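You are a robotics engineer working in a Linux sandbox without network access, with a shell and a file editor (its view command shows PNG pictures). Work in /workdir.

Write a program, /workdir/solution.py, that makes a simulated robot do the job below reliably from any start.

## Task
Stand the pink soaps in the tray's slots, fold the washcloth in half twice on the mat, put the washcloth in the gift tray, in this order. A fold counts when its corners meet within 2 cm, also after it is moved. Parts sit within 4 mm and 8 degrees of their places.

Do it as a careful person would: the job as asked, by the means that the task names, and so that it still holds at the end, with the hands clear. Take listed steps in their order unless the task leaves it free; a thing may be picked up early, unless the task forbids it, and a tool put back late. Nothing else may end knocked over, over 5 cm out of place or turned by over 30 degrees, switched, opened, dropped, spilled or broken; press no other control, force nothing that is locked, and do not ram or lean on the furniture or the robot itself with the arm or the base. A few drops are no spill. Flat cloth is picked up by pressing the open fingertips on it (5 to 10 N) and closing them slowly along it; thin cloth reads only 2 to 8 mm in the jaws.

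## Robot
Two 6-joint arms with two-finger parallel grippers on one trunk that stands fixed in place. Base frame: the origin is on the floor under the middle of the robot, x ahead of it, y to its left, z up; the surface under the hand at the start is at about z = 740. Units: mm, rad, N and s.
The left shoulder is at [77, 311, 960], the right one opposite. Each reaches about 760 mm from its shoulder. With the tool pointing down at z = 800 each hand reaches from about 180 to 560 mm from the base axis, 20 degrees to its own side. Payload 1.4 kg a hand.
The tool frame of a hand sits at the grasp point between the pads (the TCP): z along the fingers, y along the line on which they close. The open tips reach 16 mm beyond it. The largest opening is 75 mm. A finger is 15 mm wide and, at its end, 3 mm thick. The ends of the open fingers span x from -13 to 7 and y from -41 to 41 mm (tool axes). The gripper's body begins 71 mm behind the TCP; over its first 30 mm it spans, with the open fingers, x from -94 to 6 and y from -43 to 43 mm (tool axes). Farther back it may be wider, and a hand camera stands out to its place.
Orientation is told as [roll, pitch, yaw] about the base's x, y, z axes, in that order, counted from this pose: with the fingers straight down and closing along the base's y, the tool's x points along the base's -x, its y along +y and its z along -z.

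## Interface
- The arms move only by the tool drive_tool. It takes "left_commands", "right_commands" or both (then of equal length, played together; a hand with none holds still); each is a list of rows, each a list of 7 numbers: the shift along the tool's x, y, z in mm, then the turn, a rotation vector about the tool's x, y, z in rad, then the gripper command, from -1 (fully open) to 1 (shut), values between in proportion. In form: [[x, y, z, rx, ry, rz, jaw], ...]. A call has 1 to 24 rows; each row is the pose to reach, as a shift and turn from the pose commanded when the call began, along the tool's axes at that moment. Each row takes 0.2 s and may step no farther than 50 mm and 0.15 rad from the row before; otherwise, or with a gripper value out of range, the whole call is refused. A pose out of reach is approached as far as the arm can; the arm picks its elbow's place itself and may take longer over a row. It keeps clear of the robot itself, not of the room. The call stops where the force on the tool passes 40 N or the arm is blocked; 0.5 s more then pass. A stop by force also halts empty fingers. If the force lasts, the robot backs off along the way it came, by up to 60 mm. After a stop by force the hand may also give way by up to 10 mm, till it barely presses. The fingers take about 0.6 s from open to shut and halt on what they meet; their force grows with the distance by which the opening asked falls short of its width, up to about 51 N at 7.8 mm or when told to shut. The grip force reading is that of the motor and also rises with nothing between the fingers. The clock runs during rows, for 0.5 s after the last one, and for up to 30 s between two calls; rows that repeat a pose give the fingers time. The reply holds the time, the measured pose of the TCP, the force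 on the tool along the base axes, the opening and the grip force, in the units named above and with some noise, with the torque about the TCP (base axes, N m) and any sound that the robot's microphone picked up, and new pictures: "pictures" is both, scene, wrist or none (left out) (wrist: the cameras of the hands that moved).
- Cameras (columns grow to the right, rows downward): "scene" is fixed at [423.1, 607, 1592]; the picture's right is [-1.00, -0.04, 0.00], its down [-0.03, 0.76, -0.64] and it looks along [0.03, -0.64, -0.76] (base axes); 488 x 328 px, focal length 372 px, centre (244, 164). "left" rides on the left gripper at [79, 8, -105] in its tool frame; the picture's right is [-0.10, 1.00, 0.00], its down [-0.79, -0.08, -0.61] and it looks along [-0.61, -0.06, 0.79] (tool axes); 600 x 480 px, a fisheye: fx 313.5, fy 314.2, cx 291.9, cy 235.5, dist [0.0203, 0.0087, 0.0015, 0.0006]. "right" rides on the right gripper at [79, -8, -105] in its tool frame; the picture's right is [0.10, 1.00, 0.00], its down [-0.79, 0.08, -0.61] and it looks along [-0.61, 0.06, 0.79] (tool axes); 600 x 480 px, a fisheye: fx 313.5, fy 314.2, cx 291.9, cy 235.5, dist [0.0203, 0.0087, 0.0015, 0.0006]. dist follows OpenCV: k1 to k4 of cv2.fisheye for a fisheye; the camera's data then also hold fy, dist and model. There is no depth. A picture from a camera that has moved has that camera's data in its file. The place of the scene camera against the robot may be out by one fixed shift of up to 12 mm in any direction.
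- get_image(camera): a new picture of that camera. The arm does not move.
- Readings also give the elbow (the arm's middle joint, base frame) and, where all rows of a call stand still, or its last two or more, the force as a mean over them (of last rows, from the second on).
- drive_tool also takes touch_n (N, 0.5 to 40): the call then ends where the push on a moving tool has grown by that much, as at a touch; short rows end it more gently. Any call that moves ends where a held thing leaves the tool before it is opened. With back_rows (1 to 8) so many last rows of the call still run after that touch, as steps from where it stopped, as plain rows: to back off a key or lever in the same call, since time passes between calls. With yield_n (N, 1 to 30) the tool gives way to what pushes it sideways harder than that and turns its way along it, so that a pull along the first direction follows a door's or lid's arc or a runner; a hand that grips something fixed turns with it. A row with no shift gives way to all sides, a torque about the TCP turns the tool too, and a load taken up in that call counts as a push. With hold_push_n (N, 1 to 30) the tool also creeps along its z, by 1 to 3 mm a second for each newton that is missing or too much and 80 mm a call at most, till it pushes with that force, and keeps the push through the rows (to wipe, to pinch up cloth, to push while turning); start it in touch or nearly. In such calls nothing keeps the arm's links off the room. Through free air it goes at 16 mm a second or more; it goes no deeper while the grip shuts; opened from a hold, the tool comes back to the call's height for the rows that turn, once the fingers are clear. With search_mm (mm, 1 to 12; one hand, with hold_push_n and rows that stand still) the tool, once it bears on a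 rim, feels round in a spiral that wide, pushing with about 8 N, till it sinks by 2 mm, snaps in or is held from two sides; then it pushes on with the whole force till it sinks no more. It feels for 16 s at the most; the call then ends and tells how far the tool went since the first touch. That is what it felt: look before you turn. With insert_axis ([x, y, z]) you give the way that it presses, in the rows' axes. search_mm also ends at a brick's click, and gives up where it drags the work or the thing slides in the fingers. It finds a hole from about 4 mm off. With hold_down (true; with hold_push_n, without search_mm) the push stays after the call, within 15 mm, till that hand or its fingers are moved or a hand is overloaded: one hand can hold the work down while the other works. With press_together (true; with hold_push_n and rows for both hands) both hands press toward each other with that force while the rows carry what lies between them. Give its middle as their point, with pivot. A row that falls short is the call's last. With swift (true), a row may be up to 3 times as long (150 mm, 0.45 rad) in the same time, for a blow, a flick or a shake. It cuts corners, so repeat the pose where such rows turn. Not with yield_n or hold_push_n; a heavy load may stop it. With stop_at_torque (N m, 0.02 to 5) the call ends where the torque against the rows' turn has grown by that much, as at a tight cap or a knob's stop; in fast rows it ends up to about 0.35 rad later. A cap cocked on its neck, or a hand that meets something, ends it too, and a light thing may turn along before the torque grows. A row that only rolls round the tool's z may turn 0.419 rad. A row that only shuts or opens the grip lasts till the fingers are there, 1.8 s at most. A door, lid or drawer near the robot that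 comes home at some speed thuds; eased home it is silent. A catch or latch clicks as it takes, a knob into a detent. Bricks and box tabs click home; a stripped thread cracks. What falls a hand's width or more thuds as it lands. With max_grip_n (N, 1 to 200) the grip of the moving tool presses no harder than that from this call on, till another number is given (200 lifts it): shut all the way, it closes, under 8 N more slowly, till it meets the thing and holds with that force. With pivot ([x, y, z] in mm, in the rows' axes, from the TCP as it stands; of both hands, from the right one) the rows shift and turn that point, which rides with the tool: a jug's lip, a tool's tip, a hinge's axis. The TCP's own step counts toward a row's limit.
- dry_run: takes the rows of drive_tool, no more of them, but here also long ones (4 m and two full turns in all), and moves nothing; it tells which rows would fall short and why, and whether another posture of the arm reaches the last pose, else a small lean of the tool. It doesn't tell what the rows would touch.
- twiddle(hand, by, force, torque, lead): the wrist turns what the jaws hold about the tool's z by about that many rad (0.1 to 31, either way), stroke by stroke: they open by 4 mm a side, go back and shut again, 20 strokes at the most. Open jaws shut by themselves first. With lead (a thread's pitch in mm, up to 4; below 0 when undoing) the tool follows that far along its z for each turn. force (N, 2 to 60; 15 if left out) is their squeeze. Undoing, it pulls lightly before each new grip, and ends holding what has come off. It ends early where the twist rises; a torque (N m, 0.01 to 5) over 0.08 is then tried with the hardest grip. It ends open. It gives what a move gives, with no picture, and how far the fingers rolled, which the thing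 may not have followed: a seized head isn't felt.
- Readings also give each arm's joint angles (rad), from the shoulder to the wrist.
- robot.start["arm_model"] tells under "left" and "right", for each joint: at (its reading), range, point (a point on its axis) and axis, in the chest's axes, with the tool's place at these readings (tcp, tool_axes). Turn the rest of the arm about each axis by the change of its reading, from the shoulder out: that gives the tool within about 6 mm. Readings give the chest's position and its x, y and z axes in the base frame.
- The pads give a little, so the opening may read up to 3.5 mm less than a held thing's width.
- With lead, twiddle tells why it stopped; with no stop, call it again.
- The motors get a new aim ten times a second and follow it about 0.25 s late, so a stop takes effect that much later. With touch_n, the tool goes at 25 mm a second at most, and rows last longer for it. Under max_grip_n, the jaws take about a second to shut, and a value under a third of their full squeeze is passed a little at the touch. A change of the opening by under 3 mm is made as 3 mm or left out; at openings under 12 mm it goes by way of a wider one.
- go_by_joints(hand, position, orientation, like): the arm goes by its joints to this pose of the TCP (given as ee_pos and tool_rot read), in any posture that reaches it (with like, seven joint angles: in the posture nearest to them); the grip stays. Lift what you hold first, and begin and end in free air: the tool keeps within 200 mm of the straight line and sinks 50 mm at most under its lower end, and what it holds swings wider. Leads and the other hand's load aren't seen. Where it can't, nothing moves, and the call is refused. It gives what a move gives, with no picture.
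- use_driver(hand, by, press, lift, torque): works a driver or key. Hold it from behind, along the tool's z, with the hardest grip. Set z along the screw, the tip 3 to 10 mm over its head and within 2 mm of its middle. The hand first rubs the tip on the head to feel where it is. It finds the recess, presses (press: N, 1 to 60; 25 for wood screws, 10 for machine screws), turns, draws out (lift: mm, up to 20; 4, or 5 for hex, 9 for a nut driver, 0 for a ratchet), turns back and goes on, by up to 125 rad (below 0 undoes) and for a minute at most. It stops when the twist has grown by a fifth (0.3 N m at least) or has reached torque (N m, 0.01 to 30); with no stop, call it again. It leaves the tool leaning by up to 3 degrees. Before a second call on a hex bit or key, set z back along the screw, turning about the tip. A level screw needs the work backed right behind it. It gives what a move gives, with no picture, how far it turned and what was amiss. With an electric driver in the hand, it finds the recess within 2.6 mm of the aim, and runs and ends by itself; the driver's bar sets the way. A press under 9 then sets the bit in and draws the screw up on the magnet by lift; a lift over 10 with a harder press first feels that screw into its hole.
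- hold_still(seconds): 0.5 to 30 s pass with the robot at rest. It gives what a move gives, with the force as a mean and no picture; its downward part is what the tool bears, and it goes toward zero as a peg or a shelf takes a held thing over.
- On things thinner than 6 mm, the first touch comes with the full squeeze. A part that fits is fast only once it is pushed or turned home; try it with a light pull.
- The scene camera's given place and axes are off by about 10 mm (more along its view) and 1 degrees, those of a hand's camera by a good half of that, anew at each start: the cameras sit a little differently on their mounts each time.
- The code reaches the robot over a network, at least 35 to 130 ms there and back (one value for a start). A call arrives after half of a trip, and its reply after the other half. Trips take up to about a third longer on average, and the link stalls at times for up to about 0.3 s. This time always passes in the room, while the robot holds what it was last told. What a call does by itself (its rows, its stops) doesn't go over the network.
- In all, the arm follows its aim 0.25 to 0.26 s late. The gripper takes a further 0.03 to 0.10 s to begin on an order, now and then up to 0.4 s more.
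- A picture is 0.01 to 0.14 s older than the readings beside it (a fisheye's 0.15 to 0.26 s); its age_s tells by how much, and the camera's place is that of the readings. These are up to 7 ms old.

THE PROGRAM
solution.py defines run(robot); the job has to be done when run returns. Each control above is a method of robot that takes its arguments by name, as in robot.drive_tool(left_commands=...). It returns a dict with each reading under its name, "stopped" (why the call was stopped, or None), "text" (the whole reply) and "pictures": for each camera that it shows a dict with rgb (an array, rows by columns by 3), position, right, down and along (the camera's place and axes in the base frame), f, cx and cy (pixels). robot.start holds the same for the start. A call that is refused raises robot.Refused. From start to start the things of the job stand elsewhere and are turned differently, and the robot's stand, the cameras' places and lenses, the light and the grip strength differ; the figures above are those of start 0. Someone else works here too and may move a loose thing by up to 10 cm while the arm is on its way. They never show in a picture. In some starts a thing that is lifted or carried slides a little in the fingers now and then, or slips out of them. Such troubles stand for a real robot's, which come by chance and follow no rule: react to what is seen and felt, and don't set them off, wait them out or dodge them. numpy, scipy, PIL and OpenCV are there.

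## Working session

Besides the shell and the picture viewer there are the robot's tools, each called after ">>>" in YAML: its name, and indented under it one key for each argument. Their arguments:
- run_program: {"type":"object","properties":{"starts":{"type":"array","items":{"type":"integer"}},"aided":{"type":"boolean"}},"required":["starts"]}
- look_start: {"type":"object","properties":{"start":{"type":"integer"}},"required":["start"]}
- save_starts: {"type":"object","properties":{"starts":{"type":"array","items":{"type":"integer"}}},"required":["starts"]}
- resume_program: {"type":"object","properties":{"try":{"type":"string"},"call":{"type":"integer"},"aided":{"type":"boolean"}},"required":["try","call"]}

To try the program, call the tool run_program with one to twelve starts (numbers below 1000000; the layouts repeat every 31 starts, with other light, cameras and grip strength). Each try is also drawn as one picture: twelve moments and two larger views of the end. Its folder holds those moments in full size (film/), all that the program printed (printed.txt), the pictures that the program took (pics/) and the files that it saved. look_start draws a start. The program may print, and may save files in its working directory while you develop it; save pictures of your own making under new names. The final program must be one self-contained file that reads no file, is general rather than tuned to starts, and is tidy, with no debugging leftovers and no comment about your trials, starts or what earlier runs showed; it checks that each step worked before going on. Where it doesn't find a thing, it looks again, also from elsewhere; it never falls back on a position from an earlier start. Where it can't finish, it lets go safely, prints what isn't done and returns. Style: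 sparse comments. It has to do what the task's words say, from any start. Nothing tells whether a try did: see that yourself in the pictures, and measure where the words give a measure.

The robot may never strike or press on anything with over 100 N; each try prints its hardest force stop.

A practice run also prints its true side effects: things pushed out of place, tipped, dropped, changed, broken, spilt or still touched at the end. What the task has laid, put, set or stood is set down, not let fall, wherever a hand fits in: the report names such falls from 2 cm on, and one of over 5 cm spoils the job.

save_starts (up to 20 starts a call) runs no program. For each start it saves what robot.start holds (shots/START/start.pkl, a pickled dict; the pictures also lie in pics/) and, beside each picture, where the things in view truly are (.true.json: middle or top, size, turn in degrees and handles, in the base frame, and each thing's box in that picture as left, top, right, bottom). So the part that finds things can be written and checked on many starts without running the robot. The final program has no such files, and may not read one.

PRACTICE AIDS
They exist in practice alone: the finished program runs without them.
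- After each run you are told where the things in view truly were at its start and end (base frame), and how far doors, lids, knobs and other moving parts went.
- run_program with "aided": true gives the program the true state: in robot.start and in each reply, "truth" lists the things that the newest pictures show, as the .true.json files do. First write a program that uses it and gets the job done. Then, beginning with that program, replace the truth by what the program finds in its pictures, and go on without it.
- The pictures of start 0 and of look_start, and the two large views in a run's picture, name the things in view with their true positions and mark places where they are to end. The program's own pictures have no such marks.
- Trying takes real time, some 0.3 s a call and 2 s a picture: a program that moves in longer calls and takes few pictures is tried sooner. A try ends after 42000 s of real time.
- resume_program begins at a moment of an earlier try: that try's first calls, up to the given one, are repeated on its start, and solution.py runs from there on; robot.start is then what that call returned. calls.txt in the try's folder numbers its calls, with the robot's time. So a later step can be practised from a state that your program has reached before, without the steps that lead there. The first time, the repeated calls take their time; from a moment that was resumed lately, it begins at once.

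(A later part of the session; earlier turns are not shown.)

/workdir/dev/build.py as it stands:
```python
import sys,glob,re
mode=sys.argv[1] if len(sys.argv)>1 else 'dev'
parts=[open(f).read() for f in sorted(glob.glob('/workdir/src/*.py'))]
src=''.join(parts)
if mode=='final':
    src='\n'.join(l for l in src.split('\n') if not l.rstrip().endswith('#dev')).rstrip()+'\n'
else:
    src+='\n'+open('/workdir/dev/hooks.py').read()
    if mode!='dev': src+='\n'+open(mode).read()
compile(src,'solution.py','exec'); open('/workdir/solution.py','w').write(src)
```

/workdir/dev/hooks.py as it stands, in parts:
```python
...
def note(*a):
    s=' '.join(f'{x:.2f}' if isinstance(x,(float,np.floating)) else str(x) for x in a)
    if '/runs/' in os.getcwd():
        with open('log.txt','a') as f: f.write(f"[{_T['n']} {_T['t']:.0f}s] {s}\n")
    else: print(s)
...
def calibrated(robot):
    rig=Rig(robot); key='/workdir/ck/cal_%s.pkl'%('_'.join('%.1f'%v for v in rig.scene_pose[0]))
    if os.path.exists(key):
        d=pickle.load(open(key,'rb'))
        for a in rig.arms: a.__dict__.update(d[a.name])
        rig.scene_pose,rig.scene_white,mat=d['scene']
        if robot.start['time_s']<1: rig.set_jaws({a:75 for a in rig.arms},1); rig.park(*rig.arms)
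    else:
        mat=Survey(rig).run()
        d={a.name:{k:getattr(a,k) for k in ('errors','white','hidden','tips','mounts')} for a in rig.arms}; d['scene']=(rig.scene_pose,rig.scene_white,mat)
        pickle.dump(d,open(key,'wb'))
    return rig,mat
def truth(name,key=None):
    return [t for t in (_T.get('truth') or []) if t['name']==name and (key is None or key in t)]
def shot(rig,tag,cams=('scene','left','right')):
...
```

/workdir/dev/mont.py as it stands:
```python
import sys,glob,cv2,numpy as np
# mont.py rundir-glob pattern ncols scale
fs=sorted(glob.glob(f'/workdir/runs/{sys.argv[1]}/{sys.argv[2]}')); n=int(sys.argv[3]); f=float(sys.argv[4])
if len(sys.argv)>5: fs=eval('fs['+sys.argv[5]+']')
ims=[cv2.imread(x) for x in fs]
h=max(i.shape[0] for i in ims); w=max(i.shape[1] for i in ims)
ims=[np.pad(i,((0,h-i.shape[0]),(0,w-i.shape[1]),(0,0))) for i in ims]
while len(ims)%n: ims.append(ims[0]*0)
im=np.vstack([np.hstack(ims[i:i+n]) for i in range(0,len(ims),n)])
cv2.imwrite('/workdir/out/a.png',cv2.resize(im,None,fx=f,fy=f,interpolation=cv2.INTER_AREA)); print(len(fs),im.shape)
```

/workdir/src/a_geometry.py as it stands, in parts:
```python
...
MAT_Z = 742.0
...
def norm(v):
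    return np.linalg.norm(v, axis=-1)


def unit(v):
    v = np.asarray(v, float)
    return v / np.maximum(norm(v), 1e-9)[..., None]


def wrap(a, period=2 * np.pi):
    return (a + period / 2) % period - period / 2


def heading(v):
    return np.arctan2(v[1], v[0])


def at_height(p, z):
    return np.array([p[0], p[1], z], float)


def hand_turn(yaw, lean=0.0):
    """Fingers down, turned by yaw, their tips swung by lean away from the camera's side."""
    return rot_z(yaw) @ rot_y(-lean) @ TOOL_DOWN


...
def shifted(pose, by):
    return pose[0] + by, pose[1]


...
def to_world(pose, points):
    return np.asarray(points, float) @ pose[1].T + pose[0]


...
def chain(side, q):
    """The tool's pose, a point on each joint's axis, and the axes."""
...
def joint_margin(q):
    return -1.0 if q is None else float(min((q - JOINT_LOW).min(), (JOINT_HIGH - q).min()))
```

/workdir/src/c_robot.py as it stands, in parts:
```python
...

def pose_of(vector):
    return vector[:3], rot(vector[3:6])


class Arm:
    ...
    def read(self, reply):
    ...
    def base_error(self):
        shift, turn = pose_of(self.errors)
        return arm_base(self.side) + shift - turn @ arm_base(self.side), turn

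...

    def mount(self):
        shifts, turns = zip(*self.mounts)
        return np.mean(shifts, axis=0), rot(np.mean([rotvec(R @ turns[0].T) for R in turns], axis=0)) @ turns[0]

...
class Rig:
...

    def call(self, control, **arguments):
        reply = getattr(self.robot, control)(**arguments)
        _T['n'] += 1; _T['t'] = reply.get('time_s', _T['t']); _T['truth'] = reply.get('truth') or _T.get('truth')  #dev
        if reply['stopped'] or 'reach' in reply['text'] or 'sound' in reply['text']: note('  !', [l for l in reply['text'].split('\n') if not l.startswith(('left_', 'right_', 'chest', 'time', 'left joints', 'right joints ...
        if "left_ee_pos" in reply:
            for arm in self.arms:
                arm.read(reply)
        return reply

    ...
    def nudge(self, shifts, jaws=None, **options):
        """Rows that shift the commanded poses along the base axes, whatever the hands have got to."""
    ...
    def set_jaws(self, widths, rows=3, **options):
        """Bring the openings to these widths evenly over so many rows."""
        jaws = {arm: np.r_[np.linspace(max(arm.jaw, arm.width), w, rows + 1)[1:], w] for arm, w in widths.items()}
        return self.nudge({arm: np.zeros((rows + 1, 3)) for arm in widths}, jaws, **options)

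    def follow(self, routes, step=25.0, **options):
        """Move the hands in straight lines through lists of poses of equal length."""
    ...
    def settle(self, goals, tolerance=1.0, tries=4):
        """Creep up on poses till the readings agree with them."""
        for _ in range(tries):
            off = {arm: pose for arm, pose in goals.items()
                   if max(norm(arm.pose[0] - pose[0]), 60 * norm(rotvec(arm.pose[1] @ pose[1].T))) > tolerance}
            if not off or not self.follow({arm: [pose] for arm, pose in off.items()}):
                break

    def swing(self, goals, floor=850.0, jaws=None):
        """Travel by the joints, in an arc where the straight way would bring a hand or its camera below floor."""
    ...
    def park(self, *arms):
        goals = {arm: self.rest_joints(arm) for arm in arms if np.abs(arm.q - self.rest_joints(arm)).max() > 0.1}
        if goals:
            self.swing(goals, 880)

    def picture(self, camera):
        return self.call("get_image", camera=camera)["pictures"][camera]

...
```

```bash
cd /workdir && cat runs/007_start0/log.txt | cut -c1-330; python3 dev/mont.py 007_start0 'd*.jpg' 2 0.6
```

```text
[24 32s] left errors [2.21 0.18 0.31] [ 0.31 -0.05  0.08 -0.06  0.22  0.01  1.31 -0.34  0.27] [-0.72  1.29  1.11] [-0.67  0.23  0.11 -0.14] misfits [2.33 3.26 3.71 4.5  6.6  2.85 2.37 2.46 3.01] mat [484.35 -40.87 742.  ] -0.28
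[45 69s] right errors [-0.14  0.56 -1.31] [-0.29 -0.87 -0.01 -0.01  0.83  0.13  0.64 -0.04 -2.02] [-1.79  3.38 -3.79] [ 0.51  0.32 -0.22 -0.11] misfits [ 2.34  3.26  3.71  4.51  6.6   2.85  2.37  2.46  3.01  5.24  8.62  6.51  2.81 10.57  3.03  1.53  4.88  2.87] mat [484.83 -40.91 742.  ] -0.21
[50 74s] start ('l', [237, 382, 1001], 75.0, [1, 0, 1]) ('r', [238, -386, 1001], 75.0, [2, 0, 2]) [[454, -25, 745], [529, -109, 745], [321, -20, 745], [446, 112, 746]] 0.40 798.00
[50 74s] off [-3.17 -0.91  0.  ]
[50 74s] left [442.04  89.1  758.  ] -2.06 0.65
[55 80s] above ('l', [442, 89, 770], 50.0, [0, 0, 1]) ('r', [238, -386, 1001], 75.0, [2, 0, 1]) [[454, -25, 745], [529, -109, 745], [321, -20, 745], [446, 112, 746]] 0.40 798.00
[59 82s] pressed ('l', [441, 89, 760], 50.0, [0, 1, 3]) ('r', [237, -386, 1001], 75.0, [2, 0, 1]) [[454, -25, 745], [529, -109, 745], [321, -20, 745], [446, 112, 744]] 0.40 798.00
[60 91s] time_s: 90.6
left_ee_pos: [444.4, 73.9, 759.5]
left_tool_rot: [-0.05, -0.024, -0.045]
left_force: [-1.8, 0.5, 8.5]
left_mean force: [-2.52, 1.01, 8.16]
left_moment: [-0.08, 0.03, -0.03]
left_width: 8.2
left_gripper_force: 16.5
left_joint angles: [0.476, 1.007, 0.0, 1.213, 0.878, 1.536, 0.433]
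left_elbow: [275.8, 188.3, 1100.9]
right_ee_pos: [240.9, -386.5, 1001.8]
right_tool_rot: [-0.009, -0.16, -0.442]
right_force: [1.8, 0.1, 0.5]
right_mean force: [1.67, -0.21, 1.02]
right_moment: [-0.04, -0.01, 0.0]
right_width: 75.0
right_gripper_force: 0.1
right_joint angles: [-0.44, -0.25, 0.0, 1.939, 1.29, 1.581, 0.002]
right_elbow: [19.0, -281.0, 1216.0]
left joints allow a turn about the tool's z of: [2.618, -1.571]
chest position: [-0.1, -0.1, 960.0]
chest axes: [[1.0, 0.0, 0.0001], [0.0, 1.0, 0.0], [-0.0001, 0.0, 1.0]]
[63 91s] closed ('l', [442, 79, 758], 8.2, [-3, 1, 8]) ('r', [237, -386, 1001], 75.0, [2, 0, 1]) [[454, -25, 745], [529, -109, 745], [321, -20, 745], [445, 79, 743]] 0.38 798.00
[67 92s] lifted ('l', [436, 97, 774], 6.1, [0, -1, -2]) ('r', [237, -386, 1001], 75.0, [2, 0, 1]) [[454, -25, 745], [529, -109, 745], [321, -20, 745], [441, 99, 756]] 0.41 798.00
[67 92s] right [339.79 -22.19 758.  ] 86.66 0.79
[69 98s]   ! ['right hand out of reach, approached as far as the arm can: row 3 (row 3: the arm would meet the other arm; short by 7.0 mm and 0.0 rad)']
[70 99s]   ! ['right hand out of reach, approached as far as the arm can: row 1 (row 1: the arm would meet the other arm; short by 4.0 mm and 0.0 rad)']
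[73 99s] above ('l', [438, 98, 774], 6.1, [0, 0, -2]) ('r', [340, -23, 773], 50.0, [-1, -2, 1]) [[454, -25, 745], [529, -109, 745], [321, -20, 745], [442, 100, 757]] 0.41 798.00
[74 100s]   ! ["right hand out of reach, approached as far as the arm can: row 1 (row 1: the arm would meet the robot's body; short by 0.0 mm and 0.0 rad)"]
[77 100s] pressed ('l', [438, 98, 775], 6.1, [0, -1, -2]) ('r', [340, -23, 773], 50.0, [0, -1, 1]) [[454, -25, 745], [529, -109, 745], [321, -20, 745], [442, 100, 757]] 0.41 798.00
[78 101s]   ! ["right hand out of reach, approached as far as the arm can: row 1 (row 1: the arm would meet the robot's body; short by 0.0 mm and 0.0 rad)"]
[78 101s] time_s: 100.7
left_ee_pos: [441.5, 95.3, 775.6]
left_tool_rot: [0.031, -0.01, -0.045]
left_force: [0.5, -0.8, -2.3]
left_moment: [-0.06, 0.01, 0.06]
left_width: 6.1
left_gripper_force: 6.5
left_joint angles: [0.464, 0.977, 0.0, 1.206, 0.963, 1.604, 0.419]
left_elbow: [274.0, 192.9, 1107.9]
right_ee_pos: [339.8, -16.3, 776.9]
right_tool_rot: [0.0, -0.025, 1.478]
right_force: [-0.4, -0.7, 2.4]
right_moment: [-0.03, 0.06, -0.01]
right_width: 44.9
right_gripper_force: 0.0
right_joint angles: [0.852, 0.801, 0.0, 1.531, 0.789, 1.557, -0.627]
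right_elbow: [198.1, -142.0, 1144.0]
right hand out of reach, approached as far as the arm can: row 1 (row 1: the arm would meet the robot's body; short by 0.0 mm and 0.0 rad)
right joints allow a turn about the tool's z of: [2.793, -0.349]
chest position: [0.0, -0.1, 960.0]
chest axes: [[1.0, 0.0, 0.0], [0.0, 1.0, 0.0], [0.0, 0.0, 1.0]]
[81 101s] closed ('l', [438, 98, 775], 6.1, [0, -1, -2]) ('r', [340, -22, 773], 44.9, [0, -1, 2]) [[454, -25, 745], [529, -109, 745], [321, -20, 745], [442, 100, 757]] 0.41 798.00
[85 102s] lifted ('l', [438, 98, 775], 6.1, [1, -1, -2]) ('r', [338, -23, 795], 0.0, [0, -1, -2]) [[454, -25, 745], [529, -109, 745], [321, -20, 745], [442, 100, 757]] 0.41 798.00
[86 103s]   ! ['left hand out of reach, approached as far as the arm can: row 3 (row 3: the arm would meet the other arm; short by 11.0 mm and 0.052 rad)', 'right hand out of reach, approached as far as the arm can: row 3 (row 3: the arm would meet the other arm; short by 13.0 mm and 0.07 rad)']
[89 103s] up1 ('l', [438, 98, 793], 6.1, [4, -2, -1]) ('r', [351, -35, 810], 0.0, [2, 2, -2]) [[454, -25, 745], [530, -108, 745], [321, -20, 745], [443, 100, 775]] 0.41 798.00
[93 108s] up2 ('l', [478, 88, 1063], 5.9, [4, -2, 2]) ('r', [479, -131, 1058], 0.0, [-6, 0, -4]) [[490, -13, 847], [491, -3, 745], [499, 122, 799], [488, 85, 1048]] 0.18 1067.00
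[97 110s] up3 ('l', [500, 104, 1057], 5.9, [-9, 2, -6]) ('r', [499, -145, 1061], 0.0, [-10, -1, -6]) [[585, -8, 856], [490, 1, 745], [531, 135, 795], [511, 100, 1043]] 0.21 1062.00
12 (2880, 2954, 3)
```

View /workdir/out/a.png

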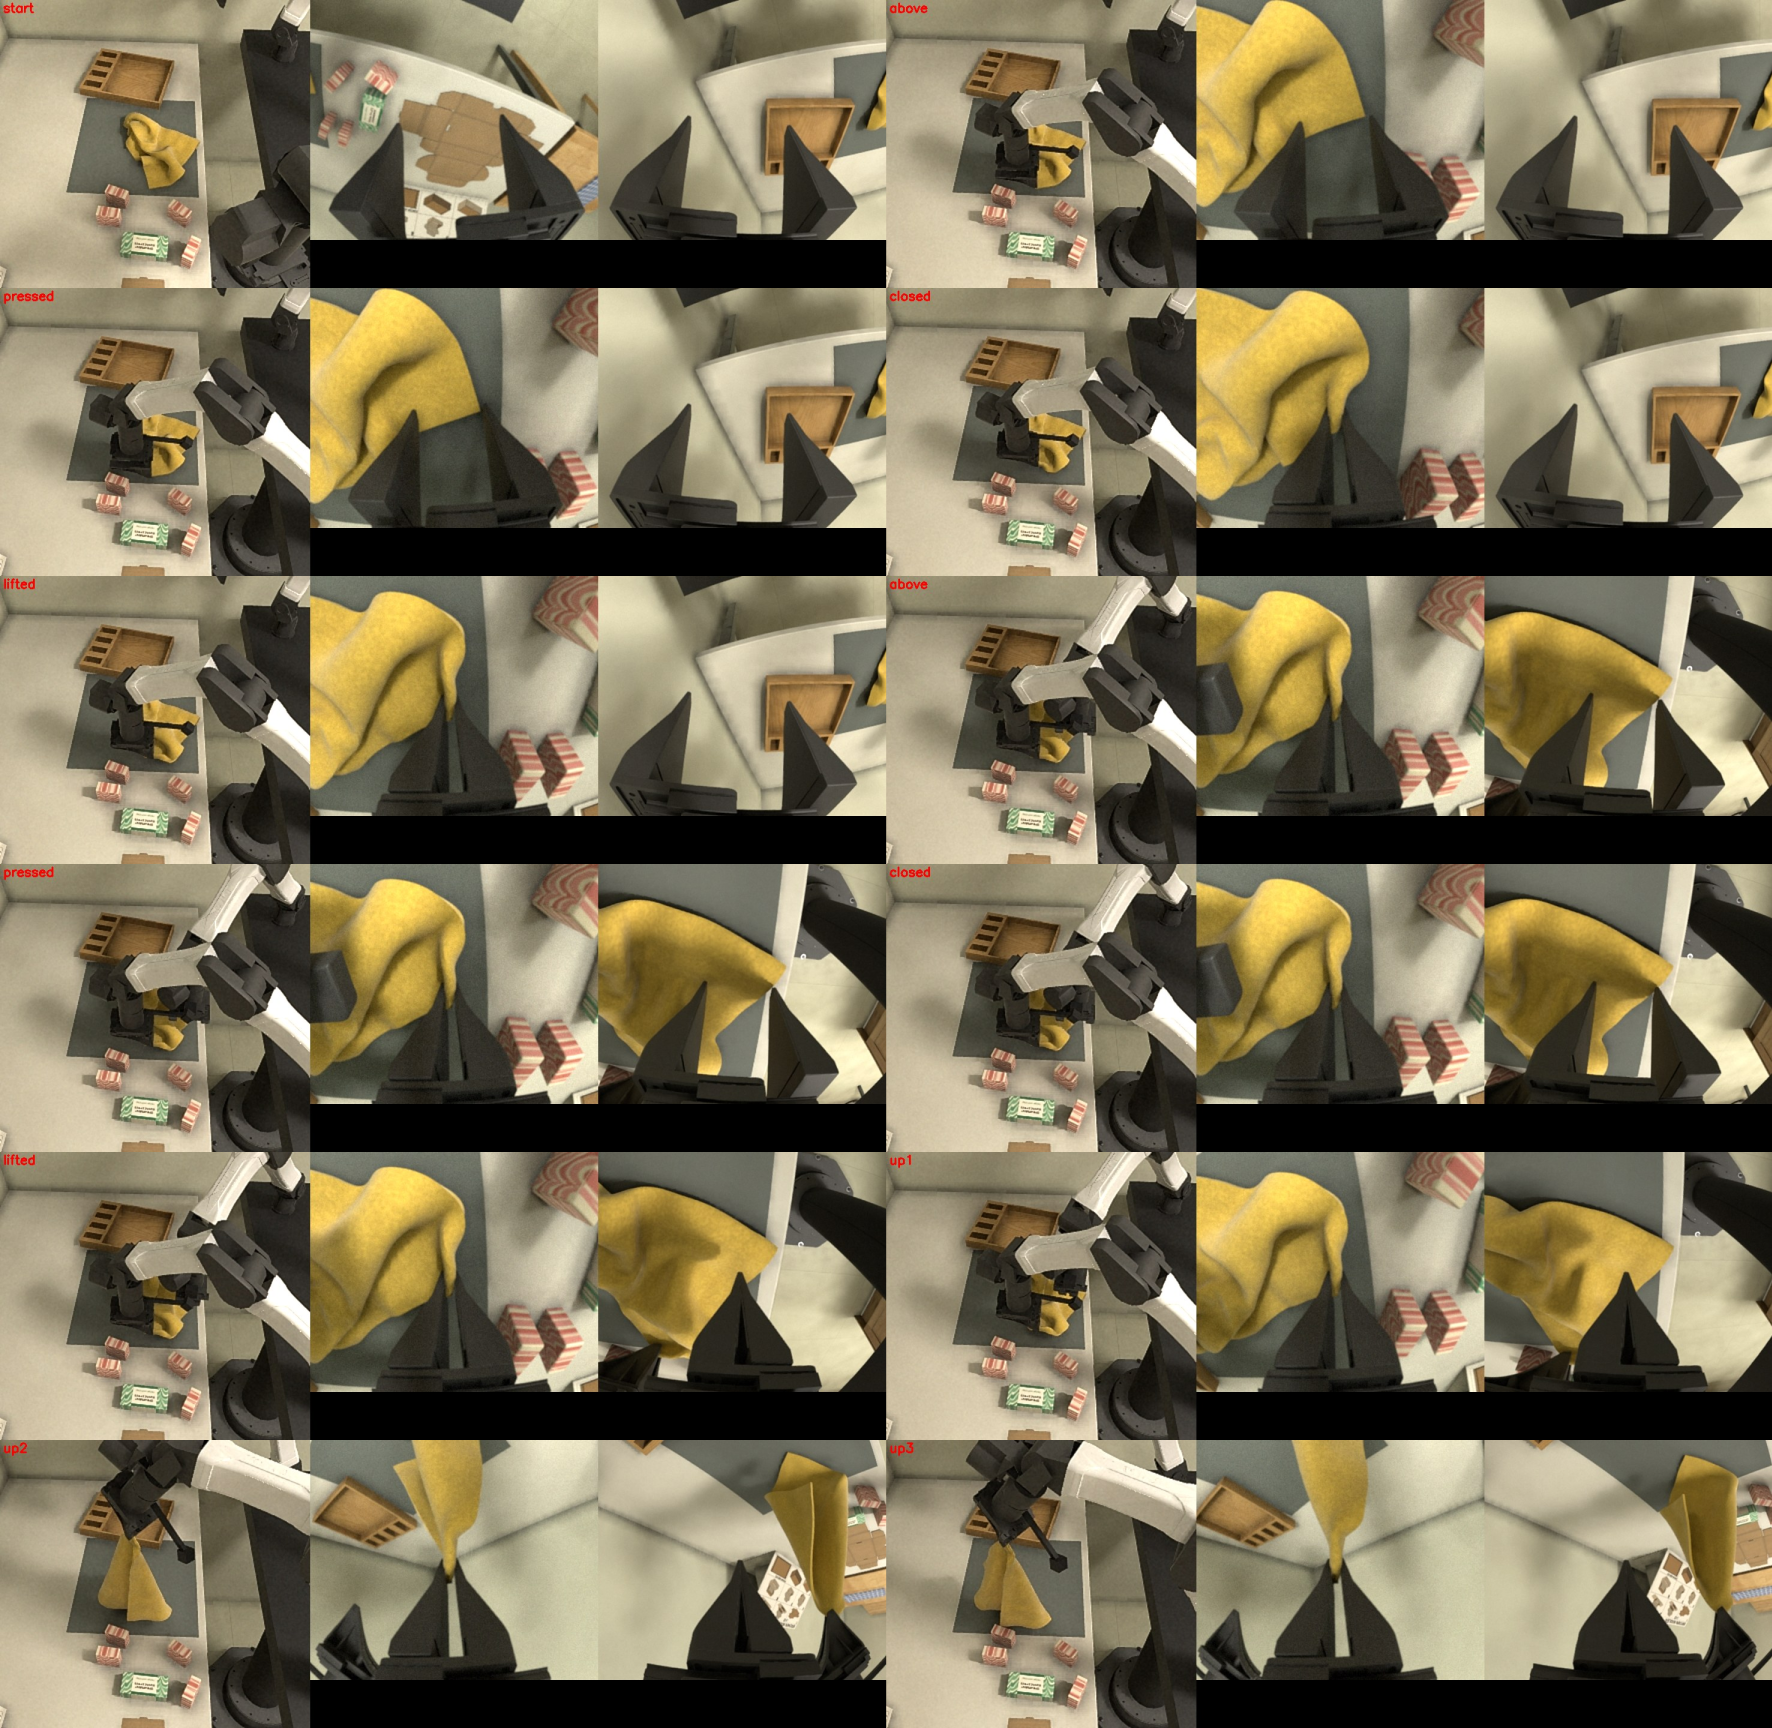

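```bash
cd /workdir
python3 - <<'E'
s=open('/workdir/src/c_robot.py').read()
s=s.replace('''    def mount(self):''','''    def body(self, q):
        """Balls that cover the arm, the hand and its camera: centres and radii."""
        tool, joints, _ = chain(self.side, q)
        links = [np.linspace(a, b, n) for a, b, n in zip(joints[1:], joints[2:], (5, 7, 3))]
        centres = np.vstack(links + [to_world(tool, HAND_BALLS[:, :3])])
        return to_world(self.base_error(), centres), np.r_[[45] * 5, [38] * 10, HAND_BALLS[:, 3]]

    def mount(self):''')
s=s.replace('''

def pose_of(vector):''','''HAND_BALLS = np.array([[-3, 0, 0, 16], [-15, 0, -25, 28], [-28, 0, -55, 40], [-24, 0, -88, 44], [-64, 0, -88, 44],
                       [-44, 0, -125, 42], [-44, 0, -166, 38], [20, 0, -105, 16], [50, 0, -105, 16], [80, 0, -105, 24]], float)


def pose_of(vector):''')
s=s.replace('''    def call(self, control''','''    def gap(self, joints):
        """The room between the two arms at these joint angles; an arm that isn't named stays where it is."""
        (a, radii), (b, _) = (arm.body(joints.get(arm, arm.q)) for arm in self.arms)
        return (norm(a[:, None] - b) - radii[:, None] - radii).min()

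    def call(self, control''')
open('/workdir/src/c_robot.py','w').write(s)
E
cat > exp/cl.py <<'E'
def tip_pose(point,yaw,lean):
    R=hand_turn(yaw,lean); tip=np.array([0.,0,16]); low=min((R@[x,0,16])[2] for x in (-8,7))
    p=np.array(point,float)-R@tip; p[2]=point[2]-low
    return p,R
def best_pose(rig,arm,point,closing,others={}):
    best=None
    for flip in (0,np.pi):
        for lean in np.radians(np.arange(-20,56,5)):
            yaw=wrap(closing-np.pi/2+flip); pose=tip_pose(point,yaw,lean); q=arm.joints(pose); m=joint_margin(q)
            if m<0.05: continue
            g=rig.gap({**others,arm:q})
            c=abs(lean)+3*max(0,0.35-m)+max(0,40-g)/20+0.15*abs(q[5])+2*max(0,0.9-q[2])
            if best is None or c<best[0]: best=(c,yaw,lean,m,g)
    note(arm.name,'pose',np.round(point),best and np.array([best[0],np.degrees(best[1]),np.degrees(best[2]),best[3],best[4]]))
    return best[1],best[2]
def pinch(rig,arms,opening=50,force=7,tag=None,rows=8):
    poses={a:tip_pose(*v) for a,v in arms.items()}
    rig.swing({a:a.joints(shifted(p,[0,0,70])) for a,p in poses.items()},850,{a:opening for a in poses})
    near={a:shifted(p,[0,0,14]) for a,p in poses.items()}
    rig.follow({a:[p] for a,p in near.items()}); rig.settle(near,2,1)
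    rig.follow({a:[shifted(p,[0,0,2])] for a,p in poses.items()})
    rig.nudge({a:[[0,0,-force/0.45*k/3] for k in (1,2,3,3)] for a in poses})
    if tag: shot(rig,tag+'_pressed')
    r=rig.set_jaws({a:0 for a in poses},rows); note('grip',[(r[a.name+'_width'],r[a.name+'_gripper_force']) for a in poses])
    if tag: shot(rig,tag+'_closed')
    rig.nudge({a:[[0,0,force/0.45*k/2] for k in (1,2)] for a in poses})
    rig.follow({a:[shifted(p,[0,0,25])] for a,p in poses.items()})
    r=rig.nudge({a:[[0,0,0]] for a in poses}); note('grip',[(r[a.name+'_width'],r[a.name+'_gripper_force']) for a in poses])
def corners(rig,mat):
    rig.picture('scene'); t=truth('washcloth')[0]; off=at_height(mat[0]-truth('mat')[0]['top'],0)
    return np.array(t['own_corners'])+off,np.array(t['centre'])+off
E
cat > exp/e4.py <<'E'
exec(open('/workdir/exp/cl.py').read())
def run(robot):
    rig,mat=calibrated(robot); L,R=rig.arms
    C,mid=corners(rig,mat)
    pair=sorted([2,3],key=lambda i:-C[i][1])
    for arm,i in zip((L,R),pair):
        C,_=corners(rig,mat)
        inward=unit(at_height(mid-C[i],0)); p=at_height(C[i]+20*inward,MAT_Z)
        yaw,lean=best_pose(rig,arm,p,heading(inward))
        pinch(rig,{arm:(p,yaw,lean)},tag=arm.name)
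        if arm is L: rig.follow({arm:[tip_pose([450,135,810],-0.8,0.3)]})
    def go(x,z,w,lean,y=-30,step=15,yaw=1.2):
        rig.follow({a:[tip_pose([x,y+a.side*w/2,z],-a.side*yaw,lean)] for a in rig.arms},step); shot(rig,f'x{x}z{z}w{w}')
    go(420,880,200,0.4)
    go(420,1010,200,0.6)
    go(420,1010,220,0.6)
    go(570,1010,220,0.6)
    go(540,950,220,0.6)
    go(450,860,220,0.5)
    go(350,770,220,0.4)
    go(340,748,220,0.3)
    rig.set_jaws({a:40 for a in rig.arms},4); shot(rig,'open')
    rig.follow({a:[shifted(a.pose,[-10,a.side*20,90])] for a in rig.arms}); shot(rig,'up')
    rig.park(L,R); shot(rig,'end')
E
python3 dev/build.py exp/e4.py
```

```text
(no output)
```

>>> run_program:
  starts: [0]
  aided: true

```text
start 0: the program crashed; ended at 21 s after 24 calls; force stops 0; side effects: washcloth is still touched; picture: runs/008_start0/film.png
truly, at the start (base frame, mm): gift tray middle [533.0, -296.0, 756.0], turned -12.0 degrees; guest soap middle [344.0, 283.0, 767.0], turned -115.0 degrees; guest soap middle [536.0, 206.0, 767.0], turned -7.0 degrees; guest soap middle [369.0, 190.0, 767.0], turned -35.0 degrees; guest soap middle [522.0, 152.0, 767.0], turned 161.0 degrees; washcloth middle [441.0, -27.0, 760.0], its own corners [[454.0, -25.0, 745.0], [529.0, -109.0, 745.0], [321.0, -20.0, 745.0], [446.0, 112.0, 746.0]], 40% lying open; mat top [488.0, -40.0, 742.0], turned -90.0 degrees; gift tray top [500.0, -289.0, 746.0], turned -12.0 degrees; brown mailer right front ear middle [369.0, 433.0, 741.0], turned to -0.0 degrees (shut 90.0, open 0.0); brown mailer front wall middle [368.0, 540.0, 741.0], turned to 0.0 degrees (shut 90.0, open 0.0); brown mailer right outer wall middle [447.0, 424.0, 741.0], turned to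 -0.0 degrees (shut 90.0, open 0.0); brown mailer right wall top middle [447.0, 393.0, 741.0], turned to -0.0 degrees (shut 90.0, open 0.0); brown mailer middle [447.0, 540.0, 741.0], turned -90.0 degrees; brown mailer right inner wall middle [447.0, 363.0, 741.0], turned to -0.0 degrees (shut 90.0, open 0.0); brown mailer left front ear middle [369.0, 647.0, 741.0], turned to -0.0 degrees (shut 90.0, open 0.0); banded soap bar middle [448.0, 270.0, 755.0], turned -4.0 degrees
truly, at the end (base frame, mm): gift tray middle [533.0, -296.0, 756.0], turned -12.0 degrees; guest soap middle [344.0, 283.0, 767.0], turned -115.0 degrees; guest soap middle [536.0, 206.0, 767.0], turned -7.0 degrees; guest soap middle [369.0, 190.0, 767.0], turned -35.0 degrees; guest soap middle [522.0, 152.0, 767.0], turned 161.0 degrees; washcloth middle [444.0, 17.0, 767.0], its own corners [[457.0, -18.0, 747.0], [530.0, -78.0, 773.0], [321.0, -20.0, 745.0], [452.0, 138.0, 815.0]], 42% lying open; mat top [488.0, -40.0, 742.0], turned -90.0 degrees; gift tray top [500.0, -289.0, 746.0], turned -12.0 degrees; banded soap bar middle [448.0, 270.0, 755.0], turned -4.0 degrees; brown mailer right inner wall middle [447.0, 363.0, 741.0], turned to -0.0 degrees (shut 90.0, open 0.0); brown mailer right lid wing middle [604.0, 443.0, 741.0], turned to 0.0 degrees (shut 90.0, open 0.0); brown mailer lid middle [603.0, 540.0, 741.0], turned to -0.0 degrees (shut 90.0, open 0.0)
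truly, parts that move: brown mailer right front ear turns from 90 (shut) to 0 (open) degrees: -0 at the start, -0 to -0 on the way, -0 at the end; brown mailer front wall turns from 90 (shut) to 0 (open) degrees: 0 at the start, 0 to 0 on the way, 0 at the end; brown mailer right outer wall turns from 90 (shut) to 0 (open) degrees: -0 at the start, -0 to -0 on the way, -0 at the end; brown mailer right wall top turns from 90 (shut) to 0 (open) degrees: -0 at the start, -0 to -0 on the way, -0 at the end; brown mailer right inner wall turns from 90 (shut) to 0 (open) degrees: -0 at the start, -0 to -0 on the way, -0 at the end; brown mailer left front ear turns from 90 (shut) to 0 (open) degrees: -0 at the start, -0 to -0 on the way, -0 at the end; brown mailer right back ear turns from 90 (shut) to 0 (open) degrees: 0 at the start, 0 to 0 on the way, 0 at the end; brown mailer right lid wing turns from 90 (shut) to 0 (open) degrees: 0 at the start, 0 to 0 on the way, 0 at the end
Traceback (most recent call last):
  File "solution.py", line 977, in run
    C,_=corners(rig,mat)
        ~~~~~~~^^^^^^^^^
  File "<string>", line 30, in corners
IndexError: list index out of range
```

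```bash
cd /workdir && cat runs/008_start0/log.txt | cut -c1-330; python3 dev/mont.py 008_start0 'd*.jpg' 2 0.55
```

```text
[7 4s] left pose [442.  91. 742.] [  0.06  -2.06   0.     0.65 433.87]
[15 12s] left_pressed ('l', [442, 90, 759], 50.0, [-3, 3, 6]) ('r', [235, -388, 1000], 75.0, [1, 0, 0]) [[454, -25, 745], [529, -109, 745], [321, -20, 745], [446, 112, 744]] 0.40 798.00
[16 16s] grip [(4.0, 51.3)]
[19 16s] left_closed ('l', [443, 79, 759], 4.0, [-3, 1, 7]) ('r', [235, -388, 1000], 75.0, [1, 0, 1]) [[454, -25, 745], [529, -109, 745], [321, -20, 745], [445, 77, 743]] 0.38 798.00
[22 19s] grip [(4.0, 51.0)]
2 (480, 2954, 3)
```

View /workdir/out/a.png

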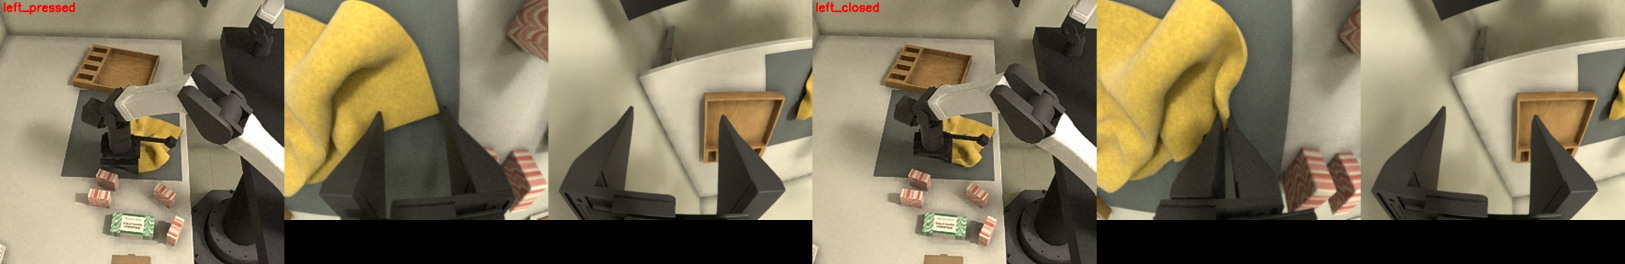

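>>> run_program:
  starts: [0]
  aided: true

```text
start 0: the program crashed; ended at 48 s after 50 calls; force stops 0; side effects: washcloth is still touched; picture: runs/009_start0/film.png
truly, at the start (base frame, mm): gift tray middle [533.0, -296.0, 756.0], turned -12.0 degrees; guest soap middle [344.0, 283.0, 767.0], turned -115.0 degrees; guest soap middle [536.0, 206.0, 767.0], turned -7.0 degrees; guest soap middle [369.0, 190.0, 767.0], turned -35.0 degrees; guest soap middle [522.0, 152.0, 767.0], turned 161.0 degrees; washcloth middle [441.0, -27.0, 760.0], its own corners [[454.0, -25.0, 745.0], [529.0, -109.0, 745.0], [321.0, -20.0, 745.0], [446.0, 112.0, 746.0]], 40% lying open; mat top [488.0, -40.0, 742.0], turned -90.0 degrees; gift tray top [500.0, -289.0, 746.0], turned -12.0 degrees; brown mailer right front ear middle [369.0, 433.0, 741.0], turned to -0.0 degrees (shut 90.0, open 0.0); brown mailer front wall middle [368.0, 540.0, 741.0], turned to 0.0 degrees (shut 90.0, open 0.0); brown mailer right outer wall middle [447.0, 424.0, 741.0], turned to -0.0 degrees (shut 90.0, open 0.0); brown mailer right wall top middle [447.0, 393.0, 741.0], turned to -0.0 degrees (shut 90.0, open 0.0); brown mailer middle [447.0, 540.0, 741.0], turned -90.0 degrees; brown mailer right inner wall middle [447.0, 363.0, 741.0], turned to -0.0 degrees (shut 90.0, open 0.0); brown mailer left front ear middle [369.0, 647.0, 741.0], turned to -0.0 degrees (shut 90.0, open 0.0); banded soap bar middle [448.0, 270.0, 755.0], turned -4.0 degrees
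truly, at the end (base frame, mm): gift tray middle [533.0, -296.0, 756.0], turned -12.0 degrees; guest soap middle [344.0, 283.0, 767.0], turned -115.0 degrees; guest soap middle [536.0, 206.0, 767.0], turned -7.0 degrees; guest soap middle [369.0, 190.0, 767.0], turned -35.0 degrees; guest soap middle [522.0, 152.0, 767.0], turned 161.0 degrees; washcloth middle [423.0, -35.0, 916.0], its own corners [[483.0, 69.0, 801.0], [431.0, -165.0, 786.0], [418.0, -135.0, 1013.0], [421.0, 75.0, 1018.0]], 12% lying open; gift tray top [500.0, -289.0, 746.0], turned -12.0 degrees; banded soap bar middle [448.0, 270.0, 755.0], turned -4.0 degrees; brown mailer right inner wall middle [447.0, 363.0, 741.0], turned to -0.0 degrees (shut 90.0, open 0.0); brown mailer right outer wall middle [447.0, 424.0, 741.0], turned to -0.0 degrees (shut 90.0, open 0.0)
truly, parts that move: brown mailer right front ear turns from 90 (shut) to 0 (open) degrees: -0 at the start, -0 to -0 on the way, -0 at the end; brown mailer front wall turns from 90 (shut) to 0 (open) degrees: 0 at the start, 0 to 0 on the way, 0 at the end; brown mailer right outer wall turns from 90 (shut) to 0 (open) degrees: -0 at the start, -0 to -0 on the way, -0 at the end; brown mailer right wall top turns from 90 (shut) to 0 (open) degrees: -0 at the start, -0 to -0 on the way, -0 at the end; brown mailer right inner wall turns from 90 (shut) to 0 (open) degrees: -0 at the start, -0 to -0 on the way, -0 at the end; brown mailer left front ear turns from 90 (shut) to 0 (open) degrees: -0 at the start, -0 to -0 on the way, -0 at the end; brown mailer right back ear turns from 90 (shut) to 0 (open) degrees: 0 at the start, 0 to 0 on the way, 0 at the end; brown mailer right lid wing turns from 90 (shut) to 0 (open) degrees: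 0 at the start, 0 to 0 on the way, 0 at the end
Traceback (most recent call last):
  File "solution.py", line 987, in run
    go(570,1010,220,0.6)
    ~~^^^^^^^^^^^^^^^^^^
  File "solution.py", line 983, in go
    rig.follow({a:[tip_pose([x,y+a.side*w/2,z],-a.side*yaw,lean)] for a in rig.arms},step); shot(rig,f'x{x}z{z}w{w}')
    ~~~~~~~~~~^^^^^^^^^^^^^^^^^^^^^^^^^^^^^^^^^^^^^^^^^^^^^^^^^^^^^^^^^^^^^^^^^^^^^^^^^^^^
  File "solution.py", line 716, in follow
    raise Trouble("a place is out of the %s arm's reach" % arm.name)
<run_path>.Trouble: a place is out of the left arm's reach
```

```bash
cd /workdir; cat runs/009_start0/log.txt | cut -c1-330; python3 dev/mont.py 009_start0 'd*.jpg' 2 0.6 2:
```

```text
[7 4s] left pose [442.  91. 742.] [  0.06  -2.06   0.     0.65 433.93]
[14 11s] left_pressed ('l', [443, 90, 759], 50.0, [-3, 2, 7]) ('r', [236, -388, 1000], 75.0, [2, 0, 2]) [[454, -25, 745], [529, -109, 745], [321, -20, 745], [446, 112, 746]] 0.40 798.00
[15 15s] grip [(3.8, 50.6)]
[18 15s] left_closed ('l', [444, 77, 759], 3.8, [-1, 0, 7]) ('r', [235, -388, 1000], 75.0, [2, 0, 1]) [[454, -25, 745], [529, -109, 745], [321, -20, 745], [444, 74, 745]] 0.38 798.00
[21 18s] grip [(3.8, 51.0)]
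[23 20s] right pose [338. -22. 742.] [ 0.09 86.66  0.    0.79 63.46]
[31 29s] right_pressed ('l', [447, 139, 830], 3.6, [3, -1, 0]) ('r', [338, -22, 759], 49.8, [-2, -2, 7]) [[458, -17, 746], [530, -80, 771], [322, -26, 745], [452, 138, 815]] 0.43 828.00
[32 36s] grip [(7.1, 5.6)]
[35 36s] right_closed ('l', [447, 139, 830], 3.6, [3, -2, -1]) ('r', [340, -21, 759], 7.1, [-1, -1, 7]) [[458, -17, 745], [530, -80, 772], [342, -26, 743], [452, 138, 815]] 0.42 828.00
[38 40s] grip [(4.0, 51.0)]
[42 44s] x420z880w200 ('l', [418, 75, 898], 3.6, [0, 0, -2]) ('r', [418, -133, 897], 4.0, [-3, 0, -2]) [[458, -17, 745], [526, -88, 754], [419, -130, 880], [423, 72, 883]] 0.25 897.00
[46 46s] x420z1010w200 ('l', [416, 78, 1027], 3.6, [1, -2, -2]) ('r', [417, -137, 1028], 4.0, [-2, 0, -3]) [[482, 72, 796], [436, -169, 785], [419, -131, 1011], [422, 72, 1013]] 0.12 1030.00
[50 47s] x420z1010w220 ('l', [416, 82, 1031], 3.6, [3, -3, 2]) ('r', [416, -142, 1029], 4.0, [4, 3, 2]) [[481, 69, 800], [428, -166, 786], [418, -135, 1013], [421, 75, 1018]] 0.11 1031.00
5 (1440, 2954, 3)
```

View /workdir/out/a.png

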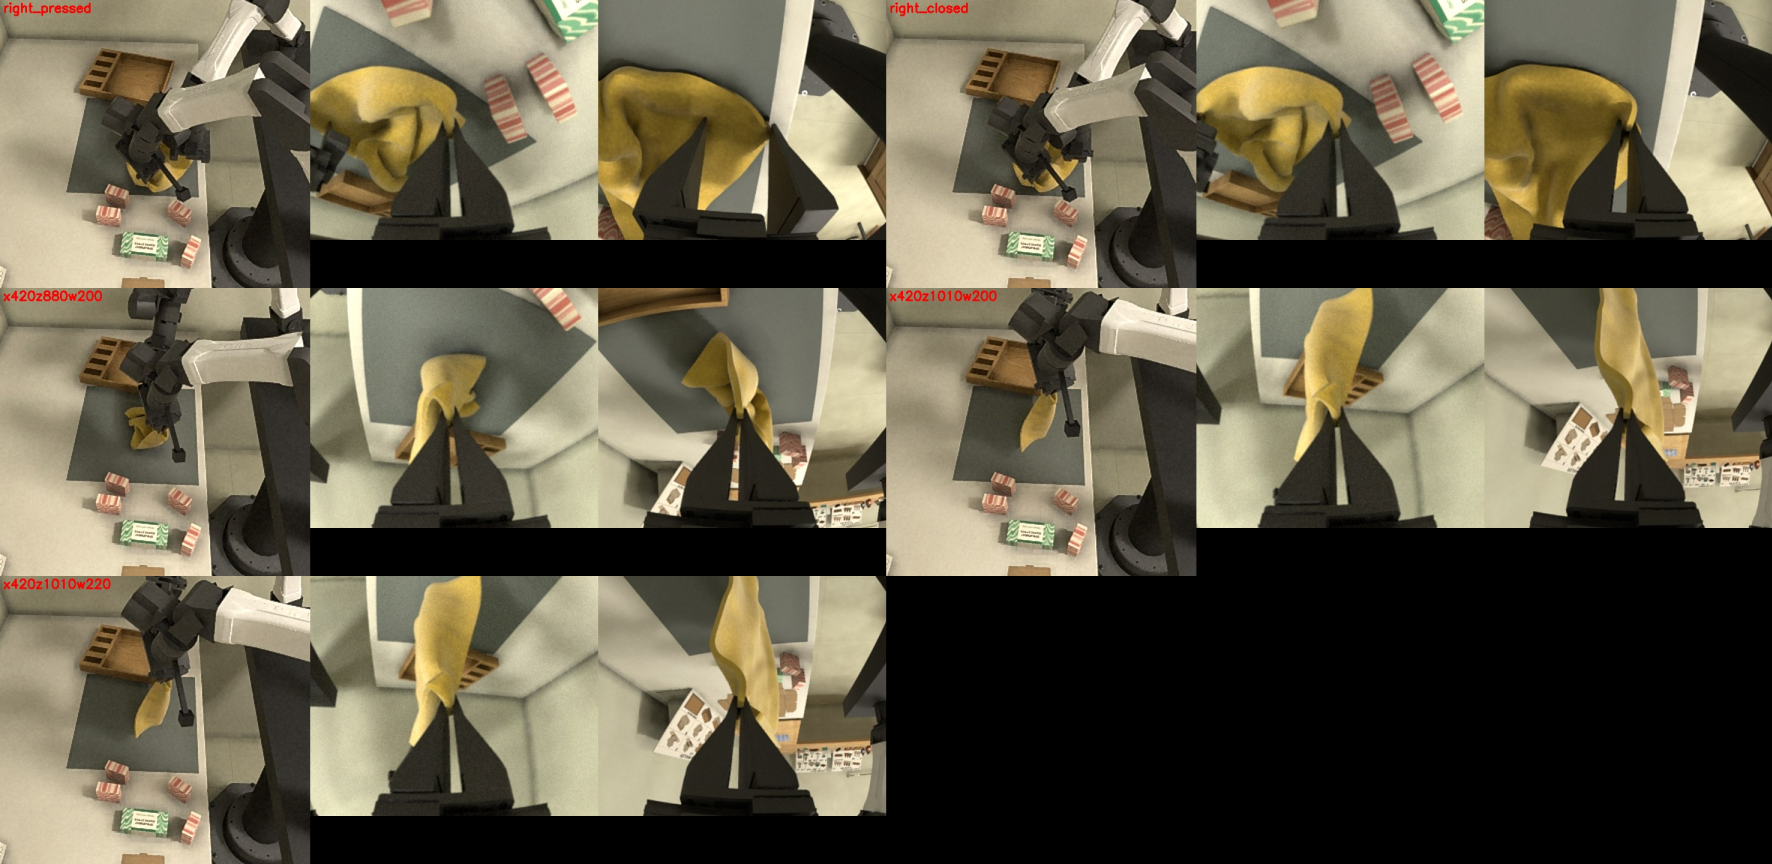

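```bash
cd /workdir && python3 - <<'E'
s=open('dev/hooks.py').read()
s=s.replace("        rig.scene_pose,rig.scene_white,mat=d['scene']\n","        rig.scene_pose,rig.scene_white,mat=d['scene']\n        for a in rig.arms:\n            if robot.start[a.name+'_gripper_force']>15: a.jaw=0\n")
open('dev/hooks.py','w').write(s)
s=open('exp/cl.py').read()
s=s.replace("r=rig.set_jaws({a:0 for a in poses},rows);","r=rig.nudge({a:np.zeros((rows+2,3)) for a in poses},{a:list(np.linspace(opening,14,rows+1)[1:])+[0,0] for a in poses});")
open('exp/cl.py','w').write(s)
E
cat > exp/e4.py <<'E'
exec(open('/workdir/exp/cl.py').read())
def run(robot):
    rig,mat=calibrated(robot); L,R=rig.arms
    def go(x,z,w,lean,y=-30,step=20,yaw=1.2):
        rig.follow({a:[tip_pose([x,y+a.side*w/2,z],-a.side*yaw,lean)] for a in rig.arms},step); shot(rig,f'x{x}z{z}w{w}',('scene','right'))
    go(570,990,205,0.65,yaw=0.9)
    go(550,930,205,0.6,yaw=0.9)
    go(470,860,205,0.5,yaw=1.0)
    go(380,780,205,0.4)
    go(360,748,205,0.3,yaw=0.9)
    rig.set_jaws({a:40 for a in rig.arms},2); shot(rig,'open',('scene','right'))
    rig.follow({a:[shifted(a.pose,[-10,a.side*20,90])] for a in rig.arms}); shot(rig,'up',('scene','right'))
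    rig.park(L,R); shot(rig,'end',('scene','right'))
E
python3 dev/build.py exp/e4.py
```

```text
(no output)
```

>>> resume_program:
  try: "009_start0"
  call: 50
  aided: true

```text
start 0: the program ran to its end; ended at 66 s after 27 calls; force stops 0; side effects: none; picture: runs/010_start0/film.png
truly, at the start (base frame, mm): gift tray middle [533.0, -296.0, 756.0], turned -12.0 degrees; guest soap middle [344.0, 283.0, 767.0], turned -115.0 degrees; guest soap middle [536.0, 206.0, 767.0], turned -7.0 degrees; guest soap middle [369.0, 190.0, 767.0], turned -35.0 degrees; guest soap middle [522.0, 152.0, 767.0], turned 161.0 degrees; washcloth middle [441.0, -27.0, 760.0], its own corners [[454.0, -25.0, 745.0], [529.0, -109.0, 745.0], [321.0, -20.0, 745.0], [446.0, 112.0, 746.0]], 40% lying open; mat top [488.0, -40.0, 742.0], turned -90.0 degrees; gift tray top [500.0, -289.0, 746.0], turned -12.0 degrees; brown mailer right front ear middle [369.0, 433.0, 741.0], turned to -0.0 degrees (shut 90.0, open 0.0); brown mailer front wall middle [368.0, 540.0, 741.0], turned to 0.0 degrees (shut 90.0, open 0.0); brown mailer right outer wall middle [447.0, 424.0, 741.0], turned to -0.0 degrees (shut 90.0, open 0.0); brown mailer right wall top middle [447.0, 393.0, 741.0], turned to -0.0 degrees (shut 90.0, open 0.0); brown mailer middle [447.0, 540.0, 741.0], turned -90.0 degrees; brown mailer right inner wall middle [447.0, 363.0, 741.0], turned to -0.0 degrees (shut 90.0, open 0.0); brown mailer left front ear middle [369.0, 647.0, 741.0], turned to -0.0 degrees (shut 90.0, open 0.0); banded soap bar middle [448.0, 270.0, 755.0], turned -4.0 degrees
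truly, at the end (base frame, mm): gift tray middle [533.0, -296.0, 756.0], turned -12.0 degrees; guest soap middle [344.0, 283.0, 767.0], turned -115.0 degrees; guest soap middle [536.0, 206.0, 767.0], turned -7.0 degrees; guest soap middle [369.0, 190.0, 767.0], turned -35.0 degrees; guest soap middle [522.0, 152.0, 767.0], turned 161.0 degrees; washcloth middle [456.0, -31.0, 747.0], its own corners [[601.0, 93.0, 745.0], [573.0, -181.0, 745.0], [352.0, -136.0, 745.0], [353.0, 116.0, 747.0]], 89% lying open; mat top [488.0, -40.0, 742.0], turned -90.0 degrees; gift tray top [500.0, -289.0, 746.0], turned -12.0 degrees; brown mailer right inner wall middle [447.0, 363.0, 741.0], turned to -0.0 degrees (shut 90.0, open 0.0); banded soap bar middle [448.0, 270.0, 755.0], turned -4.0 degrees
truly, parts that move: brown mailer right front ear turns from 90 (shut) to 0 (open) degrees: -0 at the start, -0 to -0 on the way, -0 at the end; brown mailer front wall turns from 90 (shut) to 0 (open) degrees: 0 at the start, 0 to 0 on the way, 0 at the end; brown mailer right outer wall turns from 90 (shut) to 0 (open) degrees: -0 at the start, -0 to -0 on the way, -0 at the end; brown mailer right wall top turns from 90 (shut) to 0 (open) degrees: -0 at the start, -0 to -0 on the way, -0 at the end; brown mailer right inner wall turns from 90 (shut) to 0 (open) degrees: -0 at the start, -0 to -0 on the way, -0 at the end; brown mailer left front ear turns from 90 (shut) to 0 (open) degrees: -0 at the start, -0 to -0 on the way, -0 at the end; brown mailer right back ear turns from 90 (shut) to 0 (open) degrees: 0 at the start, 0 to 0 on the way, 0 at the end; brown mailer right lid wing turns from 90 (shut) to 0 (open) degrees: 0 at the start, 0 to 0 on the way, 0 at the end
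```

```bash
cd /workdir; ls runs; cat runs/010*/log.txt | cut -c1-330; python3 dev/mont.py '010*' 'd*.jpg' 2 0.8
```

```text
003_start0
004_start27
004_start58
005_start12
005_start15
005_start4
006_start12
007_start0
008_start0
009_start0
010_start0
[6 50s] x570z990w205 ('l', [562, 82, 1010], 3.6, [-9, 2, -5]) ('r', [561, -146, 1009], 3.8, [-12, 0, -5]) [[618, 83, 777], [594, -175, 768], [565, -138, 993], [569, 75, 997]] 0.16 1012.00
[9 52s] x550z930w205 ('l', [544, 85, 944], 3.6, [8, -3, 0]) ('r', [544, -142, 944], 3.8, [8, 3, 1]) [[616, 85, 745], [573, -181, 745], [547, -134, 926], [550, 78, 930]] 0.24 944.00
[12 54s] x470z860w205 ('l', [466, 80, 877], 3.6, [4, -1, 0]) ('r', [469, -142, 878], 3.8, [4, 2, -1]) [[615, 85, 745], [573, -181, 745], [471, -136, 861], [472, 76, 863]] 0.48 877.00
[15 57s] x380z780w205 ('l', [378, 81, 798], 3.6, [3, -1, 0]) ('r', [379, -139, 798], 4.0, [2, 1, 0]) [[613, 87, 745], [573, -181, 745], [381, -136, 781], [384, 78, 783]] 0.77 797.00
[18 59s] x360z748w205 ('l', [358, 75, 768], 3.6, [1, 1, 2]) ('r', [360, -137, 767], 3.8, [-1, -2, 2]) [[598, 88, 770], [573, -181, 745], [362, -135, 750], [365, 74, 754]] 0.78 773.00
[21 60s] open ('l', [356, 77, 765], 39.7, [0, 1, 1]) ('r', [357, -139, 764], 39.9, [-1, -1, 2]) [[601, 93, 745], [573, -181, 745], [353, -135, 744], [370, 91, 765]] 0.85 774.00
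[24 62s] up ('l', [347, 98, 856], 39.7, [2, -3, -1]) ('r', [346, -160, 854], 39.9, [-1, 0, -2]) [[601, 93, 745], [573, -181, 745], [352, -136, 745], [353, 116, 747]] 0.89 769.00
[27 66s] end ('l', [238, 383, 1003], 39.7, [0, -1, -2]) ('r', [238, -386, 997], 39.9, [1, 1, -3]) [[601, 93, 745], [573, -181, 745], [352, -136, 745], [353, 116, 747]] 0.89 769.00
8 (1920, 1994, 3)
```

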